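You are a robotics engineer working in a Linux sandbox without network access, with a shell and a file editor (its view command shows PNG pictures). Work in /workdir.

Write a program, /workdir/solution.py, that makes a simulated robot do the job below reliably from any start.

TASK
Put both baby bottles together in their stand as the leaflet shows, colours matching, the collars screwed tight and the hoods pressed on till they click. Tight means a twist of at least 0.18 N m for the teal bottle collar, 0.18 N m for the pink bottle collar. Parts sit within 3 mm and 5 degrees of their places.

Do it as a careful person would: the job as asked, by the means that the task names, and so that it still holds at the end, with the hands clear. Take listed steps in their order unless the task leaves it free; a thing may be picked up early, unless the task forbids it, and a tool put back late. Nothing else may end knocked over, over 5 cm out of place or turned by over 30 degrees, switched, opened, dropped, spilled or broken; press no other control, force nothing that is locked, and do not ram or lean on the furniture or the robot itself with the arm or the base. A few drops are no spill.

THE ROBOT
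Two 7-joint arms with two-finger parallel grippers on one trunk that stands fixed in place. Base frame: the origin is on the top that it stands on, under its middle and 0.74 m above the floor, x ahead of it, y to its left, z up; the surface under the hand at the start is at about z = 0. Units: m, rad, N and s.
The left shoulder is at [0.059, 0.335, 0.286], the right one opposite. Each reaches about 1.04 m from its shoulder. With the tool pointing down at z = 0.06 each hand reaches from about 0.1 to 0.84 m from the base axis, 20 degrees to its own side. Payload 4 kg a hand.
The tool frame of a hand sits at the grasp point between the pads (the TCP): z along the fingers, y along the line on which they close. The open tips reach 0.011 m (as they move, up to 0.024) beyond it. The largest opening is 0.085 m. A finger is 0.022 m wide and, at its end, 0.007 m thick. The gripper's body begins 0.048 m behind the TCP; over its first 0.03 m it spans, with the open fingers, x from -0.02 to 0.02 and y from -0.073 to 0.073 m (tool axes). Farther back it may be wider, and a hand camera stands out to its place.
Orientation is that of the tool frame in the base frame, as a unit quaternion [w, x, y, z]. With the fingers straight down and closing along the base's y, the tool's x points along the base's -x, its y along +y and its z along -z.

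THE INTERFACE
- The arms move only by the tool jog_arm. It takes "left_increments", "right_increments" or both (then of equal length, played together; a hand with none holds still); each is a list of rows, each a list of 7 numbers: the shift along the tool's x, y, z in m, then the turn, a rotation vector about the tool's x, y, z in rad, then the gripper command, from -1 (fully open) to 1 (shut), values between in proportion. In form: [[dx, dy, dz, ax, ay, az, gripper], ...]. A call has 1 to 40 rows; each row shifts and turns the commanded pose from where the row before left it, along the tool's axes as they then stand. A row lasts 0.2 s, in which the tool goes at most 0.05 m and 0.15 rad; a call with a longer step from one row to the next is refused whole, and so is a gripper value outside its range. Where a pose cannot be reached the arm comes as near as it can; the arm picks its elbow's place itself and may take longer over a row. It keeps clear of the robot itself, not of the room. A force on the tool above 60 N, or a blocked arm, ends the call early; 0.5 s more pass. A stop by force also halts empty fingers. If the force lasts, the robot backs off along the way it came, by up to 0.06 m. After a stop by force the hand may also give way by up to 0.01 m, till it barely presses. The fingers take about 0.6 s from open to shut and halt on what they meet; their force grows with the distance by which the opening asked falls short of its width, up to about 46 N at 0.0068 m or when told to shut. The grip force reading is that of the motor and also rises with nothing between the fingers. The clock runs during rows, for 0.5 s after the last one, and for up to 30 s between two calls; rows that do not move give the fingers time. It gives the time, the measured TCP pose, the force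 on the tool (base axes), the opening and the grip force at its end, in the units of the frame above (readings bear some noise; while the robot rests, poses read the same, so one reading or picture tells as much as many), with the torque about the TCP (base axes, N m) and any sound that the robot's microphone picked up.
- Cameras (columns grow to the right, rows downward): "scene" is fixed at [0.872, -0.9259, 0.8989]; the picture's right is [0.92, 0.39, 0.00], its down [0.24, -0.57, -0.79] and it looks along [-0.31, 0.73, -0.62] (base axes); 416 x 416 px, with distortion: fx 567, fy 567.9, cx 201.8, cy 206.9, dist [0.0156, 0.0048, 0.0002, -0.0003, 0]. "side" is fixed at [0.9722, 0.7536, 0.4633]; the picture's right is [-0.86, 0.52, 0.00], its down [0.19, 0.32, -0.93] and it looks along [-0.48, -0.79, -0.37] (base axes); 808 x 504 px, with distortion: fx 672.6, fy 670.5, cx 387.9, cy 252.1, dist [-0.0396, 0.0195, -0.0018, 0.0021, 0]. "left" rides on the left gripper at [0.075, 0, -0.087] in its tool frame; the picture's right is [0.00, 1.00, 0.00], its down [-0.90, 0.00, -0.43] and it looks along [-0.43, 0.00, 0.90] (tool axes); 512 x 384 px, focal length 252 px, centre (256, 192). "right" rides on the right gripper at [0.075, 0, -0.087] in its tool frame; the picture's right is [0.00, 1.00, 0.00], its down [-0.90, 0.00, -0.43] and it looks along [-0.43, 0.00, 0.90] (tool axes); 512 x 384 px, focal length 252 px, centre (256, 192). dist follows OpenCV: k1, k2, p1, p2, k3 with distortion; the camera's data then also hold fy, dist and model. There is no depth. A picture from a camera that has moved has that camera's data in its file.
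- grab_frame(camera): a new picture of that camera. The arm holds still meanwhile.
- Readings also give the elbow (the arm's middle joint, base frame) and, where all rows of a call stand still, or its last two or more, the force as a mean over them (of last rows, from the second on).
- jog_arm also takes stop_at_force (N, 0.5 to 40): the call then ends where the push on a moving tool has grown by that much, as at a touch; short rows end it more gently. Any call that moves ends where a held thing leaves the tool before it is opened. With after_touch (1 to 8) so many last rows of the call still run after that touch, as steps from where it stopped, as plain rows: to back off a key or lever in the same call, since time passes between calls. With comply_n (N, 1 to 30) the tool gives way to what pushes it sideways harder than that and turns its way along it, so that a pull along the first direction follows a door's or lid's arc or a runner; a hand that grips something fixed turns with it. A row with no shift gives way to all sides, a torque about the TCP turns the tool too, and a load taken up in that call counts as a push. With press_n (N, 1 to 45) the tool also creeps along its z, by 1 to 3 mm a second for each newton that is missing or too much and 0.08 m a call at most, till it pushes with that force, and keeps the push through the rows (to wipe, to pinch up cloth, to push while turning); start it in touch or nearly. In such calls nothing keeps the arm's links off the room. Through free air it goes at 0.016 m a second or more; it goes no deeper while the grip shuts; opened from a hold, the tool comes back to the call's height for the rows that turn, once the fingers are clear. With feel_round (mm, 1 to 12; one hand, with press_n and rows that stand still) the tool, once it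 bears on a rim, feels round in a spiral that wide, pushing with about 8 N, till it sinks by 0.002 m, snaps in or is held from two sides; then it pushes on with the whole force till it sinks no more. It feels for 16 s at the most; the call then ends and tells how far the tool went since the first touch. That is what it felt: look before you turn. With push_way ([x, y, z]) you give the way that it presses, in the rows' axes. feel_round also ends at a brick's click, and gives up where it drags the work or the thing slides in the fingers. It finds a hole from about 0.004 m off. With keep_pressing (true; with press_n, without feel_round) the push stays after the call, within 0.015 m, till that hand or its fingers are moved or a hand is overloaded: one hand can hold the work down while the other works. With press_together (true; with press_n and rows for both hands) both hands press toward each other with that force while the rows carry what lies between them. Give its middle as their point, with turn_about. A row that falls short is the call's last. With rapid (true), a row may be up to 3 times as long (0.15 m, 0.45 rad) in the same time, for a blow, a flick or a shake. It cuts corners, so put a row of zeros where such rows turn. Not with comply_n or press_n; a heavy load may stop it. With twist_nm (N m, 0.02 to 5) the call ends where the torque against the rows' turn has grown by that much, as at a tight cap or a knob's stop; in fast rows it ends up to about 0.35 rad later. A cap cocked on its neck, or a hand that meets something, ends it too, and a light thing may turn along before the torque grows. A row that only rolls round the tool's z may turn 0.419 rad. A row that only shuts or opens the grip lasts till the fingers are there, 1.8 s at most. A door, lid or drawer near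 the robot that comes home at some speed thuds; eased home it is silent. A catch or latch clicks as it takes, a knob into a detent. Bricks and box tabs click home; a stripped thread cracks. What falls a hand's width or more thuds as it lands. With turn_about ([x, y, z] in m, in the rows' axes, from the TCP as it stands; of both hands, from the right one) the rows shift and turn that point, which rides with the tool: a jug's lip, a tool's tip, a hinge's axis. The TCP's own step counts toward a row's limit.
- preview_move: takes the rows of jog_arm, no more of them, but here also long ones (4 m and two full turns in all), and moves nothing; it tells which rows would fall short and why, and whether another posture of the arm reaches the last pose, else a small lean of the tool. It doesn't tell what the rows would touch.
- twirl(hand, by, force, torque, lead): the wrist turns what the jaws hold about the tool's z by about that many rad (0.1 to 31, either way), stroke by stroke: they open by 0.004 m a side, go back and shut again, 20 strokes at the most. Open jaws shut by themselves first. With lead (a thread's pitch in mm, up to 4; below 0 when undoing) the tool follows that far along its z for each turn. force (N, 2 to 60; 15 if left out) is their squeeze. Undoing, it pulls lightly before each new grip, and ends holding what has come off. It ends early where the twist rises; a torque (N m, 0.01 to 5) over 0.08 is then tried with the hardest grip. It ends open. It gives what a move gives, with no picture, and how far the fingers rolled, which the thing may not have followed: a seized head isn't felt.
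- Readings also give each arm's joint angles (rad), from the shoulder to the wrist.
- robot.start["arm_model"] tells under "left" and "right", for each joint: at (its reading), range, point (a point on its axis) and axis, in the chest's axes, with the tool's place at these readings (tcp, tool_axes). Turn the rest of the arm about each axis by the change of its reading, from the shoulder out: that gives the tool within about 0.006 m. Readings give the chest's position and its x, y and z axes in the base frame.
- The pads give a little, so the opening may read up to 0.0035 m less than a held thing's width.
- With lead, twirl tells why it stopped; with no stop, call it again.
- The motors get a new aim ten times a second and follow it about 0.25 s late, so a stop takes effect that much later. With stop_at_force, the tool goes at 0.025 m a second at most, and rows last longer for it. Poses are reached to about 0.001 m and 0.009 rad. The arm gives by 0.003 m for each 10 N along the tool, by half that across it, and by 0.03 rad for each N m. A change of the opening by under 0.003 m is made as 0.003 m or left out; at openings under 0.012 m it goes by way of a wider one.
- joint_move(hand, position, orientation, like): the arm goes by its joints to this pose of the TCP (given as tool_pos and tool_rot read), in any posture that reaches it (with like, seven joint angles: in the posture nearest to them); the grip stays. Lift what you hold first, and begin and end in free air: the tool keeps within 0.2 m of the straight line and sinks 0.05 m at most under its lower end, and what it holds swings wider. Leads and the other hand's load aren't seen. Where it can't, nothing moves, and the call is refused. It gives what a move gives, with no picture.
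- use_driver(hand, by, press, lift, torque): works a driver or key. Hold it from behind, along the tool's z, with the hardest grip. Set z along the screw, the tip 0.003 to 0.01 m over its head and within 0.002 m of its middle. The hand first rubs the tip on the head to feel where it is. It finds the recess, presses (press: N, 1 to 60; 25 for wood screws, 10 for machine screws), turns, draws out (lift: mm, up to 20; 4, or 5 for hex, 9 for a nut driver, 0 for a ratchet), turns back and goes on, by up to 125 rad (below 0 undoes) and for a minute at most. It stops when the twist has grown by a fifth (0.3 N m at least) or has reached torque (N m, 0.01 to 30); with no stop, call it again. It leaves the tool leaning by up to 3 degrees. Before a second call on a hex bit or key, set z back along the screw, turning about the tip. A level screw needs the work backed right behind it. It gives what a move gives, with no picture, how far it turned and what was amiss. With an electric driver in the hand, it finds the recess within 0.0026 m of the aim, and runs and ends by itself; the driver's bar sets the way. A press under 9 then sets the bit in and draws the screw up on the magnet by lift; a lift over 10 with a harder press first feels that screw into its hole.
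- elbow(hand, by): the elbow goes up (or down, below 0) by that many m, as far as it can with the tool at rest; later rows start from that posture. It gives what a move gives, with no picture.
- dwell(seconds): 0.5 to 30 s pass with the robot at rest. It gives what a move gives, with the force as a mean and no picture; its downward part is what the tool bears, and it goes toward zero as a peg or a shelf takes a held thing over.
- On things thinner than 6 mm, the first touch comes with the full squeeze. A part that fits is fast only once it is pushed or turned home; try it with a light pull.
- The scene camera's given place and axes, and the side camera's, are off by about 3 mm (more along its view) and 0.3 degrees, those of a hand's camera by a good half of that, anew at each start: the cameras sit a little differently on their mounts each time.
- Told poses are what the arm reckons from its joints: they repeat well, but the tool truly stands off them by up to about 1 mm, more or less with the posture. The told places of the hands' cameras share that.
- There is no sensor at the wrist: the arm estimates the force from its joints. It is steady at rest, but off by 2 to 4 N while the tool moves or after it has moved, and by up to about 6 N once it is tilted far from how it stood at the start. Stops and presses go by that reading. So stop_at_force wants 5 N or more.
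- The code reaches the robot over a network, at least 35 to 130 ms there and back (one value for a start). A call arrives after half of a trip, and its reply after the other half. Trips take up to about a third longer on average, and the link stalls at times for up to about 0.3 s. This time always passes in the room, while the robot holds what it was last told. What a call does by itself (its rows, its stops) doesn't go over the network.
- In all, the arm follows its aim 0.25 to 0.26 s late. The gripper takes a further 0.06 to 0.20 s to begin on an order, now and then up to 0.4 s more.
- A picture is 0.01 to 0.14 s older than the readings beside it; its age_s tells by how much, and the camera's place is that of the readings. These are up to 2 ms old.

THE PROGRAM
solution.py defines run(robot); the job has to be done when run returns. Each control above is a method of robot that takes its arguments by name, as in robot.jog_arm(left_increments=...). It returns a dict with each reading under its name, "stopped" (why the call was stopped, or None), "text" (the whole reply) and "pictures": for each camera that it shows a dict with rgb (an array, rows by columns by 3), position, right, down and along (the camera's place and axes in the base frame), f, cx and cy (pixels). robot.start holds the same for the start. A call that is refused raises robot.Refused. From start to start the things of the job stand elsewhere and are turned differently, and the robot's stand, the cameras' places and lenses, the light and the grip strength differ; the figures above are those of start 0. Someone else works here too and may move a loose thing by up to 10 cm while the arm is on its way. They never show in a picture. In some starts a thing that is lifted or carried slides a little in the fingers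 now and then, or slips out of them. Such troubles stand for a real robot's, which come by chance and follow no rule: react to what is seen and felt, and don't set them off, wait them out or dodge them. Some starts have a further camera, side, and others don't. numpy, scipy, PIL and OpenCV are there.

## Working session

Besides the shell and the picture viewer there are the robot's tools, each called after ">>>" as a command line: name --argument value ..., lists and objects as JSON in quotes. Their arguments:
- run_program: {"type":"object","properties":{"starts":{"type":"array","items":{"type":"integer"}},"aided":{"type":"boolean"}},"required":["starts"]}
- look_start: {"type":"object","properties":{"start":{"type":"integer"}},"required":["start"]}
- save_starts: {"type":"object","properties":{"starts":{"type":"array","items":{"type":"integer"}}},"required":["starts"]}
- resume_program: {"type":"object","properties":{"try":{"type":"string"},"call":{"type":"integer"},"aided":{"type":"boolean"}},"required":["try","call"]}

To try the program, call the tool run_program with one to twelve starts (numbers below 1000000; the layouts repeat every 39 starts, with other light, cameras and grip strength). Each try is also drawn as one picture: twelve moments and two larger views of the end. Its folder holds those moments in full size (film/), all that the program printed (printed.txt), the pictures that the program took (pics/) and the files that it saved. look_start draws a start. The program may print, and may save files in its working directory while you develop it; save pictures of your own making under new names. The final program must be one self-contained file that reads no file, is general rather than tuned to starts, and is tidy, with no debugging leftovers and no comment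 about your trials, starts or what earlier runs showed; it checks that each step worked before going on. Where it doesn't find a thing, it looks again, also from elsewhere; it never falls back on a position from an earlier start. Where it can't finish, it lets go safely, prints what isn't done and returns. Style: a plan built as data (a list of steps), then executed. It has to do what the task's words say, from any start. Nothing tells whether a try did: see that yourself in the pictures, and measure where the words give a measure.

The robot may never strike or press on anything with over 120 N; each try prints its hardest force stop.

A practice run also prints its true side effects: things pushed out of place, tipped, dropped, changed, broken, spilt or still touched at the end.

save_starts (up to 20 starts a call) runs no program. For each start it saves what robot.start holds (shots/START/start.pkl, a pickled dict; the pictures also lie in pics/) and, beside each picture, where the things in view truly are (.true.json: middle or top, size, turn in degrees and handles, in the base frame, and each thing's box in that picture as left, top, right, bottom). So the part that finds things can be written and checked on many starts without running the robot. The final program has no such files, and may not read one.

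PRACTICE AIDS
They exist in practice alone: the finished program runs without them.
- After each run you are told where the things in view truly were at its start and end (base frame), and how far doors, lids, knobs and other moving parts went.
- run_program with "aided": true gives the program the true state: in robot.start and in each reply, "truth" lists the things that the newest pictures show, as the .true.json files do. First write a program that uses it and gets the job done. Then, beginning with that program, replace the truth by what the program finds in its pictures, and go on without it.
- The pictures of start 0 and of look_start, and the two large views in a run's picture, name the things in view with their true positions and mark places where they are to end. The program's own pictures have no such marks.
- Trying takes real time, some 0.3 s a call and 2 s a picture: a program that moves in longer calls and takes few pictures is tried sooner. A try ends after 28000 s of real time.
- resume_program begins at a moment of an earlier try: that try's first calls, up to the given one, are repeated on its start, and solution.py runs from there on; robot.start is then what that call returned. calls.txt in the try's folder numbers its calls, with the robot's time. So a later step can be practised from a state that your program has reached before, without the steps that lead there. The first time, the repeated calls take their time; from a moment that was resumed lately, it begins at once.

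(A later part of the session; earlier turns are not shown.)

```bash
cd /workdir && cat src/f_arm.py src/g_scene.py
```

```text
# ---------------------------------------------------------------- the arms

LEAST_ELBOW_BEND = 0.25
GIVE = 0.0004
EASY_POSTURE = np.array([0.0, 0.45, 0.0, 1.3, 0.0, 1.4, 0.0])


class Setback(Exception):
    """Something went wrong that a fresh look and another try may mend."""


class Chain:
    """The kinematics of one arm, to foresee where its joints and links will go."""

    def __init__(self, model, chest):
        self.zero = np.array(model["at"])
        self.limits = np.array(model["range"])
        self.limits[3, 0] = LEAST_ELBOW_BEND
        self.points = carry(chest, model["point"])
        self.axes = np.array([unit(axis) for axis in model["axis"]]) @ chest[:3, :3].T
        self.tool = chest @ frame(model["tcp"], np.array(model["tool_axes"]).T)

    def forward(self, joints):
        """The tool's pose, and a point on and the direction of each joint's axis."""
        moved, points, axes = np.eye(4), np.empty((7, 3)), np.empty((7, 3))
        for i, change in enumerate(joints - self.zero):
            points[i], axes[i] = carry(moved, self.points[i]), moved[:3, :3] @ self.axes[i]
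            rotation = turn(self.axes[i] * change)
            moved = moved @ frame(self.points[i] - rotation @ self.points[i], rotation)
        return moved @ self.tool, points, axes

    def follow(self, joints, poses):
        """The joint angles along a path, or None where the arm can't keep to it."""
        least_slack, trail = np.minimum(0.15, self.slack(joints) - 0.03), [joints]
        for pose in poses:
            for _ in range(6):
                tool, points, axes = self.forward(joints)
                spin = cv2.Rodrigues(pose[:3, :3] @ tool[:3, :3].T)[0].ravel()
                error = np.r_[pose[:3, 3] - tool[:3, 3], spin]
                if np.abs(error).max() < 0.002:
                    break
                jacobian = np.vstack([np.cross(axes, tool[:3, 3] - points).T, axes.T])
                step = np.linalg.solve(jacobian @ jacobian.T + 1e-4 * np.eye(6), error)
                joints = joints + jacobian.T @ step
            else:
                return None
            if (self.slack(joints) < least_slack).any() or np.abs(joints - trail[-1]).max() > 0.6:
                return None
            trail.append(joints)
        return trail[1:]

    def slack(self, joints):
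        """How far each joint is from the nearer end of its range."""
        return np.minimum(joints - self.limits[:, 0], self.limits[:, 1] - joints)

    def link_balls(self, joints):
        """Balls that cover the arm from its shoulder to its wrist."""
        shoulder, elbow, wrist = self.forward(joints)[1][[1, 3, 5]]
        points = np.vstack([np.linspace(shoulder, elbow, 8), np.linspace(elbow, wrist, 7)])
        return np.c_[points, np.full(len(points), 0.06)]


def glide(start, goal, laps=0, stride=0.045):
    """Poses one row apart from start to goal; laps adds full turns about the vertical."""
    (yaw, lean), (last_yaw, last_lean) = yaw_and_lean(start), yaw_and_lean(goal)
    spin = wrapped(last_yaw - yaw) + 2 * np.pi * laps
    shift, sway = goal[:3, 3] - start[:3, 3], np.linalg.norm(last_lean - lean)
    rotation = np.hypot(spin, sway) + 0.5 * min(abs(spin), sway)
    count = max(1, int(np.ceil(max(np.linalg.norm(shift) / stride, rotation / 0.14))))
    return [tool_pose(start[:3, 3] + shift * s, yaw + spin * s, lean + (last_lean - lean) * s)
            for s in np.arange(1, count + 1) / count]


def through(poses):
    """Poses one row apart along a line of waypoints."""
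    return [pose for start, goal in zip(poses, poses[1:]) if not np.allclose(start, goal)
            for pose in glide(start, goal)]


def rolled(start, angle, pace):
    """Poses one row apart that turn a tool about its own z."""
    count = max(1, int(np.ceil(abs(angle) / pace)))
    return [start @ frame(rotation=turn(UP * angle * (i + 1) / count)) for i in range(count)]


class Arm:
    """One arm: its latest readings, and the part that it holds with its pose in the tool."""

    def __init__(self, rig, side):
        self.rig, self.side, self.outward = rig, side, 1 if side == "left" else -1
        start = rig.robot.start
        chest = frame(start["chest position"], np.array(start["chest axes"]).T)
        self.chain = Chain(start["arm_model"][side], chest)
        self.shoulder = self.chain.points[1]
        self.asked, self.load, self.seat, self.girth = FULL_OPENING, None, None, 0.0

    def reading(self, name):
        return np.array(self.rig.reply[f"{self.side}_{name}"])

    @property
    def pose(self):
        w, *vector = self.reading("tool_rot")
        angle = 2 * np.arctan2(np.linalg.norm(vector), w)
        return frame(self.reading("tool_pos"), turn(unit(vector) * angle))

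    @property
    def yaw(self):
        return yaw_and_lean(self.pose)[0]

    @property
    def width(self):
        return float(self.reading("grip_width"))

    @property
    def joints(self):
        return self.reading("joint angles")

    def is_gripping(self, force=1.0):
        return self.width > 0.011 and self.reading("grasp_force") > force

    def rows(self, poses):
        grip = float(np.clip(1 - 2 * self.asked / FULL_OPENING, -1, 1))
        steps = [inverse(before) @ after for before, after in zip([self.pose] + poses, poses)]
        return [[*map(float, step[:3, 3]), *map(float, turn_vector(step[:3, :3])), grip]
                for step in steps]

    def play(self, poses, **options):
        return self.rig.play({self: poses}, **options)

    def move(self, poses):
        self.rig.move({self: poses})

    def open_to(self, width):
        self.asked = float(np.clip(width, 0, FULL_OPENING))
        self.play([self.pose])

    def square_up(self):
        """Undo the drift of the elbow to one side, with the tool in free air."""
        if abs(self.joints[2]) > 0.35 or self.joints[1] < 0:
            x, y, _ = self.pose[:3, 3] - self.shoulder
            like = EASY_POSTURE.copy()
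            like[0] = np.arctan2(y, x) * self.chain.axes[0, 2]
            with suppress(self.rig.robot.Refused):
                self.rig.reply = self.rig.robot.joint_move(
                    hand=self.side, position=self.reading("tool_pos").tolist(),
                    orientation=self.reading("tool_rot").tolist(), like=like.tolist())

    def grip(self, part, girth):
        """Shut the fingers till they hold a part; returns whether they do."""
        for squeeze in GRIPS[part.kind].squeezes:
            if not self.is_gripping(2.0):
                self.open_to(girth - squeeze)
        self.girth = girth
        return self.is_gripping()

    def take(self, part, seat):
        self.load, self.seat, part.state = part, seat, "held"

    def unload(self):
        """Stop counting on the part in the fingers; it has to be looked for."""
        part, self.load = self.load, None
        part.state = "lost"
        part.squash(1.0)
        return part

    def follow_load(self):
        if self.load:
            self.load.pose = self.pose @ self.seat
            if not self.is_gripping():
                raise Setback(f"the {self.unload().name} slipped out of the fingers")

    def press(self, poses, force):
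        """Push along the fingers through some poses, yielding to any sideways load."""
        sideways = self.reading("force") * [1, 1, 0] * GIVE / 2
        self.play([shifted(pose, sideways) for pose in poses], press_n=force)

    def ease_off(self):
        """Take back as much as the arm gave under a push."""
        for _ in range(8):
            if self.reading("force")[2] < 5:
                break
            self.play([shifted(self.pose, self.reading("force") * GIVE * [0.5, 0.5, 1])])

    def feel_towards(self, goal, stride=0.004):
        """Go straight on till something is touched; returns how far short of the goal that was."""
        for force in (6, 7):
            stopped = self.play(glide(self.pose, goal, stride=stride), stop_at_force=force)
            short = float(np.linalg.norm(goal[:3, 3] - self.pose[:3, 3]))
            if not stopped or short < 0.015:
                break
        return short


class Rig:
    """The robot's two arms behind one stream of replies."""

    def __init__(self, robot):
        self.robot, self.reply = robot, robot.start
        self.arms = [Arm(self, side) for side in ("left", "right")]

    def other(self, arm):
        return self.arms[1 - self.arms.index(arm)]

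    def play(self, paths, **options):
        """Take arms through their poses together; returns why that stopped, or None."""
        count = max(len(poses) for poses in paths.values())
        paths = {arm: poses + poses[-1:] * (count - len(poses)) for arm, poses in paths.items()}
        for first in range(0, count, 40):
            parts = {arm: poses[first:first + 40] for arm, poses in paths.items()}
            rows = {f"{arm.side}_increments": arm.rows(poses) for arm, poses in parts.items()}
            self.reply = self.robot.jog_arm(**rows, **options)
            for arm in paths:
                arm.follow_load()
            if self.reply["stopped"]:
                return self.reply["stopped"]
            for arm, poses in parts.items():
                miss = inverse(arm.pose) @ poses[-1]
                astray = np.linalg.norm(miss[:3, 3]) > 0.012 and "press_n" not in options
                if astray or np.linalg.norm(turn_vector(miss[:3, :3])) > 0.1:
                    return f"the {arm.side} arm fell short"
        return None

    def move(self, paths):
        """Take arms through free air, and let them settle."""
        stopped = self.play({arm: poses + poses[-1:] for arm, poses in paths.items()})
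        if stopped:
            raise Setback(stopped)
# ---------------------------------------------------------------- the scene

FAR = 0.05
CLUTTER_TOP = 0.1
ROBOT_POSTS = [(0.0, 0.0, 0.04, 0.3), (0.06, 0.33, 0.05, 0.25), (0.06, -0.33, 0.05, 0.25)]


class Scene:
    """Where everything on the table is believed to be."""

    def __init__(self):
        self.leaflet, self.stand = make_leaflet(), make_stand()
        self.parts = {(kind, hue): make_part(kind, hue) for kind in PROFILES for hue in HUES}
        self.holders, self.bumps, self.ghosts = {}, [], []
        self.clutter = None

    def located(self):
        """The parts that stand or lie at a known place."""
        return [part for part in self.parts.values()
                if part.pose is not None and part.state not in ("lost", "held")]

    def stack(self, hue):
        return [part for part in self.located() if part.hue == hue and part.in_place]

    def place_of(self, part):
        """The pose that a part has when it sits in the stand."""
        tight = part.kind == "collar" and part.state == "fastened"
        height = TIGHT_COLLAR if tight else SEATS[part.kind].home
        return standing(carry(self.stand.pose, [HOLE_OFFSET[part.hue], 0, height]))

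    def put(self, thing, pose):
        """Take note of where a loose thing is, and of what goes with it."""
        thing.pose, thing.state = pose, "loose"
        if thing is self.stand:
            for part in self.located():
                if part.in_place:
                    part.pose = self.place_of(part)
        elif thing.is_holstered(pose) and abs(pose[2, 3] - VENT_IN_HOLDER) < 0.005:
            self.holders[thing] = (*pose[:2, 3], 0.029, HOLDER_TOP)

    def sort_twins(self):
        """Vents and nipples are alike; each goes with the hue whose parts are nearer."""
        for kind in ("vent", "nipple"):
            twins = [self.parts[kind, hue] for hue in HUES]
            lean = [np.mean([np.linalg.norm(part.middle - twin.middle) * HOLE_OFFSET[part.hue]
                             for part in self.located() if part.kind not in ("vent", "nipple")])
                    if twin.pose is not None else 0 for twin in twins]
            if lean[0] > lean[1]:
                twins[0].pose, twins[1].pose = twins[1].pose, twins[0].pose

    def map_clutter(self, views):
        """Take for clutter whatever isn't wood at a hand's height, and isn't a known thing."""
        for view, part in product(views, self.located()):
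            view.hide(part.solids, part.pose)
        for view in views:
            view.hide([LEAFLET_FACE], self.leaflet.pose)
        volume, level = Volume(views), round(0.066 / LAYER)
        filled = (volume.share("wood")[level] < 0.15) & (volume.seen[level] > 1.5)
        filled &= self.gap(volume.cells[level]) > 0.02
        filled = cv2.morphologyEx(np.uint8(filled), cv2.MORPH_OPEN, np.ones((3, 3), np.uint8))
        self.clutter = volume.low, CELL * cv2.distanceTransform(1 - filled, cv2.DIST_L2, 5)

    def clutter_gap(self, points):
        if self.clutter is None:
            return points[..., 2] - CLUTTER_TOP
        low, distances = self.clutter
        sideways = sample(distances, ((points[..., :2] - low) / CELL)[..., ::-1])
        return box_gap(sideways - CELL, points[..., 2] - CLUTTER_TOP)

    def gap(self, points, without=None):
        """How far points are from all that is known to be on the table, up to FAR."""
        gaps = np.where(points[..., 2] > 0.001, FAR, -FAR)
        for x, y, radius, top in ROBOT_POSTS + self.bumps + list(self.holders.values()):
            sideways = np.hypot(points[..., 0] - x, points[..., 1] - y) - radius
            gaps = np.minimum(gaps, np.maximum(sideways, points[..., 2] - top))
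        for thing in [self.leaflet, self.stand] + self.located():
            if thing is not without and thing.pose is not None:
                extent = thing.height / 2 + thing.radius if thing.solids else 0.32
                near = np.square(points - thing.middle).sum(axis=-1) < (extent + FAR) ** 2
                gaps[near] = np.minimum(gaps[near], thing.gap(points[near]))
        return gaps
```

```bash
cd /workdir && cat src/h_planner.py; cat dev/trace.py; cat build.py
```

```text
# ---------------------------------------------------------------- planning moves

CAMERA = np.array([0.075, 0.0, -0.087])
SAFE_FLOOR = 0.115
STANDOFF, LIFT, PARTING = 0.055, 0.075, 0.14
PLAY = 0.02
SLANTS = np.radians([0, 12, -12, 24, -24, 36, -36, 46, -46, 56, -56])
STEEP_SLANTS = np.radians(np.arange(60, 301, 15))
YAWS = np.radians(np.arange(0, 360, 15))
HANDOVER_COST = 1.3
MEETING_SPOTS = np.array([(0.47, 0, 0.2), (0.47, 0, 0.27), (0.56, 0, 0.24)])
# Ways to straddle a part: the play between it and the open fingers, an offset, and a cost.
STRADDLES = ((PLAY, 0, 0), (0.012, 0, 0.3), (PLAY, 0.007, 0.4), (PLAY, -0.007, 0.4),
             (0.012, 0.004, 0.7), (0.012, -0.004, 0.7), (0.007, 0, 0.9))


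@dataclass(eq=False)
class Hold:
    """A tool's pose in a part's frame, the part's width there, and a cost."""
    pose: np.ndarray
    girth: float
    cost: float


@dataclass
class Move:
    """Where an arm is to work, how it holds the part there, and the path to near it."""
    arm: Arm
    pose: np.ndarray
    hold: Hold = None
    opening: float = FULL_OPENING
    path: list = None


def spun(pose, yaw):
    return pose @ frame(rotation=turn(UP * yaw))


def hold_at(part, height, slant, tip, girth, cost):
    """A hold with a point of the pads, given from their tip, on the part's axis; if it fits."""
    pose = tool_pose(UP * height, 0, [0, slant, 0]) @ frame(np.subtract(tip, UP * reach(girth)))
    palm = carry(part.pose @ pose, lattice(finger_slabs(0)[-1], 0.01))
    return [Hold(pose, girth, cost)] if part.gap(palm).min() > 0.002 else []


def top_holds(part):
    """Holds from which a part can be stood up; the pads' lower corner keeps its height."""
    grip = GRIPS[part.kind]
    for (rank, tips), slant in product(enumerate(grip.tips), SLANTS):
        sine, cosine = np.sin(slant), np.cos(slant)
        aside, back = 0.006 * sine, 0.003 + 0.009 * sine ** 2
        height = tips + (0.011 - abs(aside)) * abs(sine) + back * cosine
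        yield from hold_at(part, height, slant, (aside, 0, back), grip.width,
                           0.15 * rank + 0.3 * bool(slant) + slant ** 2)


def side_holds(part):
    """Holds from the side or from below, after which a part has to change hands."""
    for (rank, (height, girth)), slant in product(enumerate(GRIPS[part.kind].waists), STEEP_SLANTS):
        for depth, cost in ((0.008, 0), (0.004, 0.2)):
            yield from hold_at(part, height, slant, (0, 0, depth), girth, 0.15 * rank + cost)


def upright_tool(seat, foot, yaw):
    """The tool's pose that stands a part, held at seat, upright on a given foot."""
    lean = swing(tool_pose(foot, yaw)[:3, :3] @ seat[:3, 2], UP)
    pose = tool_pose(foot, yaw, lean)
    return shifted(pose, -pose[:3, :3] @ seat[:3, 3])


def easy_yaw(arm, point):
    """The yaw that leaves the wrist's last joint near the middle of its range."""
    x, y, _ = point - arm.shoulder
    return np.arctan2(y, x) + np.pi


def strain(arm, pose, most_lean=1.25):
    """A cost for an awkward tool pose; endless where the wrist is out of the arm's range."""
    stretch = np.linalg.norm(backed(pose, 0.31)[:3, 3] - arm.shoulder)
    if not 0.27 < stretch < 0.715 or -pose[2, 2] < np.cos(most_lean):
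        return np.inf
    yaw, lean = yaw_and_lean(pose)
    nearby = np.linalg.norm((arm.pose - pose)[:2, 3]) < 0.16
    turns = np.abs(wrapped(yaw - np.array([easy_yaw(arm, pose[:3, 3]), arm.yaw])))
    return turns @ [0.1, 0.15 * nearby] + lean @ lean + 10 * max(stretch - 0.68, 0)


def swept(pose, girth, distance):
    """Points of a hand that opens from a part and draws back."""
    stages = [(girth, 0)] + [(girth + PLAY, back) for back in np.linspace(0, distance, 4)]
    return np.vstack([carry(backed(pose, back), hand_balls(width)[:, :3]) for width, back in stages])


class Planner:
    """Finds tool poses and paths that an arm can reach and that are clear of the scene."""

    def __init__(self, rig, scene):
        self.rig, self.scene = rig, scene

    @staticmethod
    def balls(arm):
        """Balls that cover a hand and its load, in the tool's frame."""
        if not arm.load:
            return hand_balls(max(arm.width, arm.asked))
        points = carry(arm.seat, np.vstack(arm.load.solids)[::3])
        return np.vstack([hand_balls(arm.width), np.c_[points, np.full(len(points), 0.002)]])

    def gap(self, points, arm=None, without=None):
        """How far points are from the scene and, if they are an arm's, from the other arm."""
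        gaps = self.scene.gap(points, without)
        if arm is None:
            return gaps
        other = self.rig.other(arm)
        hand = carry(other.pose, [(0.02, 0, z) for z in (-0.24, -0.17, -0.1, -0.03)])
        balls = np.vstack([other.chain.link_balls(other.joints), np.c_[hand, np.full(4, 0.09)]])
        distances = cdist(points.reshape(-1, 3), balls[:, :3]) - balls[:, 3]
        return np.minimum(gaps, distances.min(axis=1).reshape(gaps.shape))

    def room(self, poses, balls, arm=None, without=None):
        """The least room that balls in the tool's frame have in any of some poses."""
        points = np.array([carry(pose, balls[:, :3]) for pose in poses])
        return (self.gap(points, arm, without) - balls[:, 3]).min()

    def room_in_clutter(self, poses, balls):
        points = np.array([carry(pose, balls[:, :3]) for pose in poses])
        return (self.scene.clutter_gap(points) - balls[:, 3]).min()

    def crowding(self, poses, balls, without):
        """A cost for working close to things, to clutter or to the boards; endless in touch."""
        if self.room(poses[:1], balls[::4], without=without) < -0.002:
            return np.inf
        room, clutter = self.room(poses, balls, without=without), self.room_in_clutter(poses, balls)
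        low = max(BOARD_TOP + 0.003 - carry(poses[0], balls[:, :3])[:, 2].min(), 0)
        return (np.inf if room < -0.002 else
                40 * max(0.012 - room, 0) + np.clip(80 * (0.008 - clutter), 0, 1.5) + 30 * low)

    def can_follow(self, arm, path):
        trail = arm.chain.follow(arm.joints, path)
        if trail is None:
            return False
        links = np.vstack([arm.chain.link_balls(joints)[3:] for joints in trail[::2] + trail[-1:]])
        return self.gap(links[:, :3], arm).min() > FAR - 1e-6

    @staticmethod
    def waypoints(arm, goal, balls):
        """Ways to a goal: straight, over the top of things, or by a place near the shoulder."""
        def raised(pose, floor):
            return shifted(pose, UP * max(floor - carry(pose, balls[:, :3])[:, 2].min(), 0))

        start = arm.pose
        step = inverse(start) @ goal
        if np.linalg.norm(step[:3, 3]) < 0.12 and np.trace(step[:3, :3]) > 2.9:
            yield [start], [goal]
        for floor in (SAFE_FLOOR, 0.18, 0.29):
            yield [start, raised(start, floor)], [raised(goal, floor), goal]
        for floor, end, ends in product((0.18, 0.29), (start, goal), (SAFE_FLOOR, 0.0)):
            spot = arm.shoulder + 0.42 * unit((end[:3, 3] - arm.shoulder) * [1, 1, 0])
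            hubs = [raised(tool_pose(spot * [1, 1, 0], yaw_and_lean(pose)[0]), floor)
                    for pose in (start, goal)]
            yield [start, raised(start, ends), hubs[0]], [hubs[1], raised(goal, ends), goal]

    def route(self, arm, goal, onward=()):
        """A clear path to a goal, after which the arm can go onward; or None."""
        balls, ends = self.balls(arm), [arm.pose, goal]
        wanted = min(0.015, self.room(ends, balls, arm) - 0.002)
        wanted_in_clutter = min(0.005, self.room_in_clutter(ends, balls) - 0.005)
        for outward, inward in self.waypoints(arm, goal, balls):
            for across in sorted((glide(outward[-1], inward[0], n) for n in (0, 1, -1)), key=len):
                path = through(outward) + across + through(inward)
                if (self.can_follow(arm, path + list(onward))
                        and self.room(path, balls, arm) > wanted
                        and self.room_in_clutter(path, balls) > wanted_in_clutter):
                    return path
        return None

    def reach_any(self, arm, goals, purpose):
        """A path to the first of some goals that is clear and within reach."""
        balls = self.balls(arm)
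        for goal in goals:
            if strain(arm, goal) < np.inf and self.room([goal], balls, arm) > 0.012:
                path = self.route(arm, goal)
                if path:
                    return path
        raise Setback(f"the {arm.side} arm has no way to {purpose}")

    def viewpoint(self, arm, point, yaw, side):
        """A path to where the camera sees a point from one side, past the fingers."""
        outward = unit(np.cross(-UP, point - arm.shoulder))
        ray, points = unit([-0.15, 0.42 * side, 1]), self.balls(arm)[:, :3]
        goals = []
        for lean, turned, distance in product((0, 0.4, -0.4, 0.7), (0, 0.8, -0.8, 1.6, -1.6, np.pi),
                                              (0.2, 0.24, 0.28, 0.33, 0.4)):
            pose = tool_pose((0, 0, 0), yaw + turned, outward * lean)
            pose = shifted(pose, point - carry(pose, CAMERA + ray * distance))
            if carry(pose, points)[:, 2].min() > SAFE_FLOOR:
                goals.append(pose)
        return self.reach_any(arm, goals, "look")

    def parking(self, arm):
        spots = [np.array([ahead, 0.46 * arm.outward, 0.34]) for ahead in (0.44, 0.3)]
        goals = [tool_pose(spot, easy_yaw(arm, spot) + yaw)
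                 for spot, yaw in product(spots, (0, 1, -1, 2, -2, np.pi))]
        return self.reach_any(arm, goals, "stand back")

    def grasp(self, part, arms):
        """The best grasp of a part from which it can get to its place."""
        options, onward_costs = [], {}
        holds = [(hold, 0) for hold in top_holds(part)]
        holds += [(hold, HANDOVER_COST) for hold in side_holds(part)]
        for (hold, extra), yaw, (rank, arm) in product(holds, YAWS, enumerate(arms)):
            pose = spun(part.pose, yaw) @ hold.pose
            cost = hold.cost + extra + 0.6 * rank + strain(arm, pose)
            for play, offset, worse in STRADDLES if cost < np.inf else ():
                move = Move(arm, shifted(pose, pose[:3, 1] * offset), hold, hold.girth + play)
                options.append((cost + worse, len(options), "crowding", extra, move))
        heapq.heapify(options)
        while options and options[0][0] < np.inf:
            cost, index, pending, extra, move = heapq.heappop(options)
            arm, pose, hold = move.arm, move.pose, move.hold
            if pending == "crowding":
                cost += self.grasp_crowding(part, move)
                heapq.heappush(options, (cost, index, "sequel", extra, move))
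            elif pending == "sequel":
                if (arm, hold) not in onward_costs:
                    onward_costs[arm, hold] = self.sequel_cost(arm, part, hold)
                heapq.heappush(options, (cost - extra + onward_costs[arm, hold], index, "", 0, move))
            else:
                start = backed(pose, STANDOFF)
                move.path = self.route(arm, start, through([start, pose, shifted(pose, UP * LIFT)]))
                if move.path:
                    return move
        raise Setback(f"there is no way to take the {part.name}")

    def grasp_crowding(self, part, move):
        pose, wide = move.pose, hand_balls(move.opening)
        if carry(pose, wide[:, :3])[:, 2].min() < min(part.lowest_at(part.pose), BOARD_TOP) + 0.002:
            return np.inf
        cost = self.crowding([pose] + glide(pose, backed(pose, STANDOFF), stride=0.02), wide, part)
        blocked = cost == np.inf or self.room([pose], hand_balls(move.hold.girth), without=part) < -0.002
        return np.inf if blocked else cost

    def sequel_cost(self, arm, part, hold):
        """What it takes to get a part to its place once it is held like this."""
        seat = inverse(hold.pose)
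        if self.placements(arm, part, seat, self.scene.place_of(part)):
            return 0
        return HANDOVER_COST if any(self.handovers(arm, part, hold)) else np.inf

    def lift(self, arm):
        """A path up for a part just gripped; a lying one first comes clear of what it touches."""
        balls, best = self.balls(arm), (-np.inf, None)
        lying = abs(arm.load.pose[2, 2]) < 0.8
        for shift in [np.zeros(3)] + list(SPOKES[::3] * 0.02 + UP * 0.006) * bool(lying):
            aside = shifted(arm.pose, shift + UP * 0.004)
            path = glide(aside, shifted(aside, UP * LIFT), stride=0.02)
            merit = min(self.room([aside] + path, balls), 0.004) - 0.05 * np.linalg.norm(shift)
            best = max(best, (merit, [aside] + path), key=lambda option: option[0])
        return best[1]

    def placements(self, arm, part, seat, place):
        """Tool poses that stand a part in a place with room to let go, the best first."""
        wide, options = hand_balls(GRIPS[part.kind].width + PLAY), []
        rise = UP * (SEATS[part.kind].clear - SEATS[part.kind].home)
        for yaw in YAWS if -seat[2, 2] > np.cos(max(SLANTS) + 0.15) else ():
            pose = upright_tool(seat, place[:3, 3], yaw)
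            cost = max(strain(arm, pose), strain(arm, shifted(pose, rise)))
            if cost < np.inf:
                poses = [pose, shifted(pose, rise / 2), backed(pose, 0.03)]
                options.append((cost + self.crowding(poses, wide, part), pose))
        return [pose for cost, pose in sorted(options, key=lambda o: o[0]) if cost < np.inf]

    def placement(self, arm, place):
        """How to bring a held part to a place, with a path to where it hangs clear; or None."""
        seat = SEATS[arm.load.kind]
        for pose in self.placements(arm, arm.load, arm.seat, place):
            start = shifted(pose, UP * (seat.clear - seat.home))
            path = self.route(arm, start, through([start, pose, backed(pose, STANDOFF)]))
            if path:
                return Move(arm, pose, path=path)
        return None

    def approach(self, arm, pose):
        """A path to where a hand can go straight on to a part that the other one holds."""
        start = backed(pose, PARTING)
        return self.route(arm, start, glide(start, pose))

    def handovers(self, giver, part, hold):
        """Pairs of a pose in which to offer a part, and the hold that the other hand takes."""
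        taker, place = self.rig.other(giver), self.scene.place_of(part)
        giving = cKDTree(swept(hold.pose, hold.girth, 0.06))
        for top in sorted(top_holds(part), key=lambda top: top.cost):
            takes = [Hold(spun(np.eye(4), yaw) @ top.pose, top.girth, top.cost) for yaw in YAWS]
            rooms = [min(giving.query(swept(take.pose, take.girth, 0.06),
                                      distance_upper_bound=0.02)[0].min(), 0.02) for take in takes]
            if max(rooms) > 0.009 and self.placements(taker, part, inverse(top.pose), place):
                takes = [take for take, room in zip(takes, rooms) if room > max(rooms) - 0.001]
                yield from islice(self.meetings(giver, part, hold, takes), 8)

    def meetings(self, giver, part, hold, takes):
        """Poses in mid-air where both arms are at ease with a part between them."""
        taker, options = self.rig.other(giver), []
        middle = carry(inverse(hold.pose), UP * part.height / 2)
        for spot, lean, yaw, take in product(MEETING_SPOTS, (0, 0.4, 0.8, 1.2, 1.5), YAWS, takes):
            pose = tool_pose((0, 0, 0), yaw, [-lean * giver.outward, 0, 0])
            pose = shifted(pose, spot - carry(pose, middle))
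            other = pose @ inverse(hold.pose) @ take.pose
            if other[1, 2] * giver.outward > -0.1:
                cost = strain(giver, pose, 1.6) + strain(taker, other, 1.6) + 2 * spot[2]
                options.append((cost, pose, other, take))
        for cost, pose, other, take in sorted(options, key=lambda option: option[0]):
            hands = [swept(pose, hold.girth, PARTING), swept(other, take.girth, PARTING)]
            points = np.vstack(hands)[::3]
            if cost < np.inf and points[:, 2].min() > SAFE_FLOOR and self.scene.gap(points, part).min() > 0.025:
                yield pose, take
# ---- development hooks: log to a file, record every view
import pickle, time, traceback
LOG=open('log.txt','w'); TRUTH={}; RIG=[None]; VIEWS=[]
def log(*a):
    t=RIG[0].reply.get('time_s',0) if RIG[0] else 0
    with np.printoptions(precision=3,suppress=True,linewidth=200): print(f'{t:6.1f} #{CALLS[0]}',*a,file=LOG,flush=True)
CALLS=[0]
class Spy:
    def __init__(s,r): s._r=r; s.start=r.start; s.Refused=r.Refused
    def __getattr__(s,n):
        f=getattr(s._r,n)
        def g(**k):
            r=f(**k); CALLS[0]+=1
            if r.get('truth'): TRUTH['now']=r['truth']
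            h=[l for l in r.get('text','').splitlines() if 'heard' in l]
            if h: log('   HEARD',h)
            if r.get('stopped') and 'as much as was asked' not in r['stopped']: log('   STOP',r['stopped'][:200])
            return r
        return g
KEY={'stand':'stand','leaflet':'leaflet','bottle':'%s baby bottle','vent':'vent','nipple':'nipple','collar':'%s bottle collar','hood':'%s bottle hood'}
def true_of(t,pose):
    k=KEY[t.kind]; k=k%t.hue if '%' in k else k
    c=t.middle_at(pose); L=[x for x in TRUTH.get('now',[]) if k in x['name']]
    return min(L,key=lambda x:np.linalg.norm(np.array(x['centre'])-c)) if L else None
def err(t,pose=None):
    pose=t.pose if pose is None else pose
    x=true_of(t,pose); tilt=np.degrees(angle_between(pose[:3,2],UP))
    if x is None: return f'at {t.middle_at(pose)} tilt {tilt:.0f}'
    e=(t.middle_at(pose)-x['centre'])*1000
    return f"err {e[0]:.1f} {e[1]:.1f} {e[2] if t.solids else 0:.1f} tilt {tilt:.0f}/{x['tilt']}"
def wrap(cls,name,before=None,after=None):
    raw=cls.__dict__[name]; f=getattr(cls,name)
    def g(*a,**k):
        if before: before(*a,**k)
        t0=time.process_time()
        r=f(*a,**k)
        if after: after(r,*a,**k)
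        return r
    setattr(cls,name,staticmethod(g) if isinstance(raw,staticmethod) else g)
FITS=[]
_fit=fit
def fit(*a,**k):
    r=_fit(*a,**k); FITS.append(r); del FITS[:-10]; return r
def sups(n): return ' '.join(f'{f.support:.2f}' for f in FITS[-n:])
_init=Rig.__init__
def _rig(s,robot): _init(s,robot); RIG[0]=s
Rig.__init__=_rig
_sb=Setback.__init__
def _setback(s,m): _sb(s,m); log('SETBACK',m,'|',sups(3),[(a.width,float(a.reading('grasp_force'))) for a in RIG[0].arms])
Setback.__init__=_setback
_view=View.__init__
def _v(s,picture,side,tool,width):
    _view(s,picture,side,tool,width); a=[a for a in RIG[0].arms if a.side==side][0]
    ok,jpg=cv2.imencode('.png',picture['rgb'])
    VIEWS.append(dict(call=CALLS[0],side=side,pic={**{k:v for k,v in picture.items() if k!='rgb'},'png':jpg},pose=tool,width=width,truth=TRUTH.get('now'),load=a.load and (a.load.kind,a.load.hue,a.seat,a.girth),
      things={t.name:(t.pose,t.state) for t in [W[0].scene.stand,W[0].scene.leaflet,*W[0].scene.parts.values()]}))
View.__init__=_v
W=[None]
wrap(Worker,'__init__',after=lambda r,s,robot:W.__setitem__(0,s))
def hold_text(m):
    y,l=yaw_and_lean(m.pose); return f'op {(m.opening-m.hold.girth)*1e3:.0f} {m.arm.side} yaw {np.degrees(y):.0f} lean {np.degrees(np.linalg.norm(l)):.0f} rows {len(m.path)}'
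wrap(Eyes,'survey',after=lambda r,s:log('survey',{k:(m*1000).round(1) for k,m in s.mounts.items()},[t.name for t in s.scene.parts.values() if t.pose is None]))
wrap(Eyes,'confirm',after=lambda r,s,t,v:log('  confirm',t.name,len(v),err(t),sups(2)))
OLD=[None]
wrap(Eyes,'measure_load',before=lambda a,v:OLD.__setitem__(0,a.seat),after=lambda r,a,v:log('  in hand',err(a.load),sups(8),'w',a.width,'gf',a.reading('grasp_force'),*([] if OLD[0] is a.seat else ['SLID',((a.seat-OLD[0])[:3,3]*1000).round(1),'%.0f deg'%np.degrees(angle_between(a.seat[:3,2],OLD[0][:3,2]))])))
Q=[0]
wrap(Arm,'square_up',before=lambda s:Q.__setitem__(0,s.joints),after=lambda r,s:(Q[0]!=s.joints).any() and log('  square',s.side,Q[0].round(1),s.joints.round(1)))
wrap(Worker,'hand_over',before=lambda s,a:log('  HANDOVER',a.side))
wrap(Worker,'put_aside',before=lambda s,a:log('  ASIDE',a.side))
wrap(Worker,'stroke',after=lambda r,a,p:log('  stroke',p,'z %.1f sunk %.1f twist %.2f'%(r[0]*1e3,r[1]*1e3,r[2]),'w',a.width,a.joints.round(1)))
wrap(Eyes,'find',before=lambda s,a,t:log('  find',t.name),after=lambda r,s,a,t:log('  found',err(t)))
wrap(Eyes,'sight_stack',after=lambda r,s,a,h,v:log('  stack',(r*1000).round(1),sups(1),*[err(p,shifted(p.pose,r)) for p in s.scene.stack(h)[-1:]]))
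wrap(Eyes,'check_seat',after=lambda r,s,a,p:log('  seat',r,sups(1),'fit',err(p,FITS[-1].pose),'off',((p.middle_at(FITS[-1].pose)-p.middle_at(s.scene.place_of(p)))*1000).round(1)))
wrap(Planner,'grasp',after=lambda r,s,p,a:log('  grasp',hold_text(r),'slant',round(np.degrees(angle_between(-r.pose[:3,2],p.pose[:3,2])))))
wrap(Worker,'lower_onto',before=lambda s,a,p:log('  lower',a.side,'slant %.0f'%np.degrees(np.arccos(-a.seat[2,2]))))
wrap(Arm,'feel_towards',after=lambda r,s,g,**k:log('  feel short %.1f'%(r*1000),'F',s.reading('force'),*(['foot z %.1f'%(s.load.pose[2,3]*1000)] if s.load else [])))
def _play(r,s,poses,**k):
    if 'press_n' in k: log('  press',k['press_n'],'z %.1f'%(s.pose[2,3]*1000),'F',s.reading('force'),'T',s.reading('wrist_torque'),'w',s.width,'j7 %.2f'%s.joints[6],r or '')
wrap(Arm,'play',after=_play)
for n in('set_in','screw_tight','press_on'): wrap(Worker,n,before=lambda s,p,n=n:log(n.upper(),p.name,p.state,[a.joints.round(1) for a in s.rig.arms]))
_run=run
def run(robot):
    try: _run(Spy(robot))
    except Exception: log(traceback.format_exc()); print(traceback.format_exc()[-600:])
    finally:
        for t in W[0].scene.parts.values(): log('FINAL',t.name,t.state)
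        log('END cpu %.0f'%time.process_time())
        e=W[0].eyes
        pickle.dump(dict(views=VIEWS,mounts=e.mounts,balances={k:(b.wood,b.gains) for k,b in e.balances.items()}),open('views.pkl','wb'))
import sys,glob
src='\n\n'.join(open(f).read() for f in sorted(glob.glob('/workdir/src/*.py')))
for extra in sys.argv[1:]: src+='\n\n'+open(f'/workdir/dev/{extra}.py').read()
open('/workdir/solution.py','w').write(src); compile(src,'solution.py','exec'); print(len(src.splitlines()),'lines')
```

```bash
cd /workdir && cut -c1-190 runs/021_start1000/log.txt | head -90; python3 -m tmp.s1 021_start1000
```

```text
  13.1 #15 survey {'left': array([-0.2, -0.8, -1.3,  1.3,  1.3, -0.7]), 'right': array([-1. , -0.2, -0.4,  0.4, -0.8,  1.4])} []
  13.1 #15 SET_IN pink bottle loose [array([ 0.3,  0. ,  0.1,  1.8, -0. ,  1.4, -0.2]), array([ 0.1,  0. , -0.2,  1.8,  0. ,  1.4, -0.2])]
  23.4 #16   grasp op 20 left yaw 150 lean 0 rows 5 slant 0
  27.7 #20   confirm pink bottle 2 err -1.4 -0.4 0.1 tilt 0/0 0.79 0.78
  27.7 #20   grasp op 20 left yaw 153 lean 0 rows 3 slant 0
  29.8 #22   confirm pink bottle 3 err -1.3 -0.4 0.2 tilt 0/0 0.78 0.79
  34.2 #24   feel short 0.6 F [ 1.4 -1.4  2.3]
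  35.4 #26   in hand err -0.3 -0.4 0.2 tilt 0/0 0.75 0.66 0.75 0.77 0.55 0.30 0.34 0.77 w 0.0504 gf 50.3
  39.8 #29   in hand err 0.0 -0.1 -0.5 tilt 0/0 0.67 0.60 0.67 0.67 0.43 0.22 0.31 0.62 w 0.0504 gf 49.8
  42.1 #31   in hand err -0.0 0.5 0.2 tilt 0/0 0.71 0.52 0.71 0.70 0.36 0.23 0.28 0.38 w 0.0504 gf 50.6
  42.1 #31   confirm stand 2 err -0.8 -0.5 0.0 tilt 0/0 0.87 0.90
  42.1 #31   stack [0. 0. 0.] 0.90
  42.1 #31   lower left slant 0
  44.3 #33   in hand err 0.0 0.5 -0.1 tilt 0/0 0.52 0.57 0.57 0.56 0.34 0.17 0.26 0.47 w 0.0504 gf 50.0
  50.4 #36   feel short 2.9 F [-0.1 -2.1  5.2] foot z 7.2
  56.2 #42   seat True 0.79 fit err -1.4 -0.5 0.2 tilt 1/0 off [-0.7 -0.9 -0.1]
  56.2 #42 SET_IN teal bottle loose [array([ 0.5,  0.8,  0. ,  1.1, -0. ,  1.2,  0. ]), array([-0.3,  0.2,  0.1,  1.5, -0. ,  1.4,  0. ])]
  59.6 #43   grasp op 20 right yaw -164 lean 0 rows 9 slant 0
  64.4 #47   confirm teal bottle 2 err 1.2 0.6 -0.1 tilt 0/0 0.77 0.74
  64.4 #47   grasp op 20 right yaw -166 lean 0 rows 3 slant 0
  66.5 #49   confirm teal bottle 3 err 1.2 0.6 -0.1 tilt 0/0 0.77 0.78
  71.0 #51   feel short 1.5 F [ 0.3  2.5 -0.7]
  72.2 #53   in hand err 1.2 1.6 -0.1 tilt 0/0 0.55 0.55 0.55 0.75 0.39 0.24 0.28 0.70 w 0.052 gf 49.8
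  74.3 #55    HEARD ['heard: thud']
  74.3 #55    STOP stopped in row 4 (right hand): the held thing left the tool; the commanded pose is now the measured one
  76.0 #55 SETBACK the teal bottle slipped out of the fingers | 0.24 0.28 0.70 [(0.0724, 0.0), (0.032, 0.1)]
  81.6 #60 SET_IN teal bottle lost [array([-0.1,  0.2,  0.3,  1.5, -0.1,  1.4,  0.1]), array([ 0.2,  0.4, -0.2,  1.4,  0.1,  1.4,  0.1])]
  81.6 #60   find teal bottle
  91.2 #68   found err 1.6 -0.5 -0.1 tilt 65/65
  91.2 #68   grasp op 20 right yaw -86 lean 30 rows 8 slant 36
  95.9 #72   confirm teal bottle 2 err 1.4 0.0 0.4 tilt 65/65 0.74 0.79
  95.9 #72   grasp op 20 right yaw -82 lean 29 rows 5 slant 36
  98.5 #74   confirm teal bottle 3 err 1.4 0.2 0.1 tilt 65/65 0.75 0.74
 102.8 #76   feel short 0.6 F [-0.1  1.8 -0.5]
 104.0 #78   in hand err -0.6 0.2 0.1 tilt 65/65 0.42 0.40 0.42 0.69 0.41 0.40 0.14 0.74 w 0.0516 gf 49.7
 106.2 #80    HEARD ['heard: thud']
 106.2 #80    STOP stopped in row 7 (right hand): the held thing left the tool; the commanded pose is now the measured one
 108.7 #80 SETBACK the teal bottle slipped out of the fingers | 0.40 0.14 0.74 [(0.0824, 0.0), (0.032, 0.1)]
 114.8 #85 SET_IN teal bottle lost [array([-0.1,  0.2,  0.3,  1.5, -0.1,  1.4,  0.1]), array([ 0.3,  0.2, -0.5,  1.7,  0.1,  1.3,  0.8])]
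 114.8 #85   find teal bottle
 126.5 #93   found err 2.1 -0.1 0.0 tilt 90/90
 126.5 #93   grasp op 20 right yaw -91 lean 30 rows 7 slant 60
 137.6 #97   confirm teal bottle 2 err 1.5 0.2 0.1 tilt 89/90 0.77 0.84
 137.6 #97   grasp op 20 right yaw -89 lean 34 rows 15 slant 56
 143.2 #99   confirm teal bottle 3 err 1.4 0.0 0.4 tilt 89/90 0.75 0.69
 147.6 #101   feel short 0.8 F [0.  3.2 0.4]
 148.9 #103   in hand err -0.6 0.0 0.4 tilt 89/90 0.35 0.35 0.35 0.55 0.25 0.19 0.34 0.57 w 0.052 gf 49.6
 154.3 #106   in hand err -0.0 0.6 1.0 tilt 56/57 0.35 0.35 0.35 0.53 0.44 0.12 0.20 0.50 w 0.052 gf 49.8
 156.4 #108   in hand err -0.0 0.8 1.1 tilt 56/57 0.32 0.32 0.32 0.51 0.42 0.16 0.25 0.51 w 0.052 gf 50.1
 156.4 #108   confirm stand 2 err 0.9 0.3 0.0 tilt 0/0 0.92 0.96
 156.4 #108   stack [0. 0. 0.] 0.96
 156.4 #108   lower right slant 56
 159.7 #110   in hand err -0.0 1.5 0.5 tilt 0/1 0.24 0.24 0.24 0.48 0.40 0.24 0.28 0.18 w 0.052 gf 50.5
 164.7 #113   feel short 21.9 F [-0.7  0.  -2.3] foot z 26.2
 165.8 #114 SETBACK the teal bottle doesn't go in | 0.24 0.28 0.18 [(0.0853, 0.0), (0.052, 49.8)]
 169.6 #118 SET_IN teal bottle held [array([-0.1,  0.2,  0.3,  1.5, -0.1,  1.4,  0.1]), array([ 1. ,  1. , -0. ,  1.1,  0.7,  1.8,  0.7])]
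 172.4 #120   in hand err -0.3 1.3 0.8 tilt 56/57 0.35 0.35 0.35 0.53 0.45 0.14 0.25 0.55 w 0.052 gf 50.1
 174.5 #122   in hand err -0.0 0.6 0.3 tilt 56/57 0.30 0.30 0.30 0.46 0.42 0.17 0.17 0.46 w 0.052 gf 49.9
 174.5 #122   confirm stand 2 err 1.3 0.1 0.0 tilt 0/0 0.93 0.94
 174.5 #122   stack [0. 0. 0.] 0.94
 174.5 #122   lower right slant 56
 177.5 #124   in hand err 0.6 -0.1 -0.0 tilt 0/1 0.23 0.24 0.24 0.45 0.38 0.21 0.23 0.32 w 0.0516 gf 50.1
 182.5 #127   feel short 21.5 F [-1.2  0.2 -1.1] foot z 25.8
 183.6 #128 SETBACK the teal bottle doesn't go in | 0.21 0.23 0.32 [(0.0853, 0.1), (0.0516, 49.6)]
 187.4 #132 SET_IN teal bottle held [array([-0.1,  0.2,  0.3,  1.5, -0.1,  1.4,  0.1]), array([ 0.9,  1. , -0.1,  1.1,  0.7,  1.8,  0.7])]
 190.0 #134   in hand err -0.3 -0.4 -2.0 tilt 56/56 0.35 0.33 0.35 0.57 0.25 0.16 0.24 0.56 w 0.0512 gf 49.6
 192.2 #136   in hand err 0.4 -2.3 -3.0 tilt 56/57 0.30 0.32 0.32 0.44 0.17 0.13 0.20 0.31 w 0.0504 gf 50.0
 192.2 #136   confirm stand 2 err 1.2 0.6 0.0 tilt 0/0 0.92 0.93
 192.2 #136   stack [0. 0. 0.] 0.93
 192.2 #136   lower right slant 56
 195.2 #138   in hand err 0.5 -3.0 0.8 tilt 0/1 0.15 0.17 0.17 0.44 0.29 0.15 0.21 0.28 w 0.0504 gf 49.8
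 200.2 #141   feel short 23.3 F [-0.1 -1.1 -0.1] foot z 27.6
 201.3 #142 SETBACK the teal bottle doesn't go in | 0.15 0.21 0.28 [(0.0853, 0.2), (0.0504, 50.1)]
 205.1 #146 SET_IN teal bottle held [array([-0.1,  0.2,  0.3,  1.5, -0.1,  1.4,  0.1]), array([ 0.9,  1. , -0.2,  1.1,  0.8,  1.8,  0.7])]
 207.7 #148   in hand err -0.0 -2.6 -3.3 tilt 56/56 0.35 0.30 0.35 0.51 0.21 0.16 0.22 0.48 w 0.0504 gf 49.9
 209.8 #150   in hand err -0.0 -1.5 -3.5 tilt 56/57 0.32 0.34 0.34 0.49 0.17 0.12 0.19 0.48 w 0.0504 gf 50.0
 209.8 #150   confirm stand 2 err 1.0 0.0 0.0 tilt 0/0 0.95 0.95
 209.8 #150   stack [0. 0. 0.] 0.95
 209.8 #150   lower right slant 56
 212.8 #152   in hand err 0.7 -3.3 0.8 tilt 0/1 0.15 0.11 0.15 0.47 0.34 0.21 0.26 0.24 w 0.0504 gf 49.8
 217.8 #155   feel short 23.1 F [-0.4 -2.  -0.4] foot z 27.4
 218.8 #156 SETBACK the teal bottle doesn't go in | 0.21 0.26 0.24 [(0.0853, 0.1), (0.0504, 49.8)]
 222.7 #160 SET_IN teal bottle held [array([-0.1,  0.2,  0.3,  1.5, -0.1,  1.4,  0.1]), array([ 1. ,  1. , -0.1,  1.1,  0.7,  1.8,  0.7])]
 225.2 #162   in hand err 0.8 -1.8 -2.6 tilt 56/57 0.34 0.34 0.34 0.52 0.16 0.13 0.19 0.49 w 0.0504 gf 49.5
 227.5 #164   in hand err 0.1 -1.7 -2.8 tilt 56/57 0.34 0.32 0.34 0.44 0.21 0.14 0.21 0.34 w 0.0504 gf 49.5
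 227.5 #164   confirm stand 2 err 1.0 0.3 0.0 tilt 0/0 0.92 0.89
 227.5 #164   stack [0. 0. 0.] 0.89
 227.5 #164   lower right slant 56
 230.5 #166   in hand err 0.3 -2.8 0.4 tilt 0/1 0.14 0.13 0.14 0.47 0.35 0.20 0.24 0.27 w 0.0504 gf 50.1
 235.4 #169   feel short 22.2 F [-0.8  0.9 -1.9] foot z 26.5

021_start1000 #26 pink bottle l: [#26 0.1 -0.3 0.2 t-0]
021_start1000 #53 teal bottle r: [#53 -1.5 0.9 -0.1 t-0]
021_start1000 #78 teal bottle r: [#78 -0.2 0.1 0.3 t0]
021_start1000 #103 teal bottle r: [#103 -0.3 0.1 0.4 t1] [#134 0.3 0.4 -2.0 t0] [#136 2.3 0.2 -3.0 t1]
021_start1000 #191 pink vent l: [#191 0.4 0.2 -0.5 t-0]
021_start1000 #217 pink nipple l: [#217 1.4 -0.0 0.3 t-1]
021_start1000 #242 pink collar l: [#242 -0.3 -0.2 -0.4 t-0]
021_start1000 #314 pink hood l: [#314 1.1 0.6 0.1 t-0]
```

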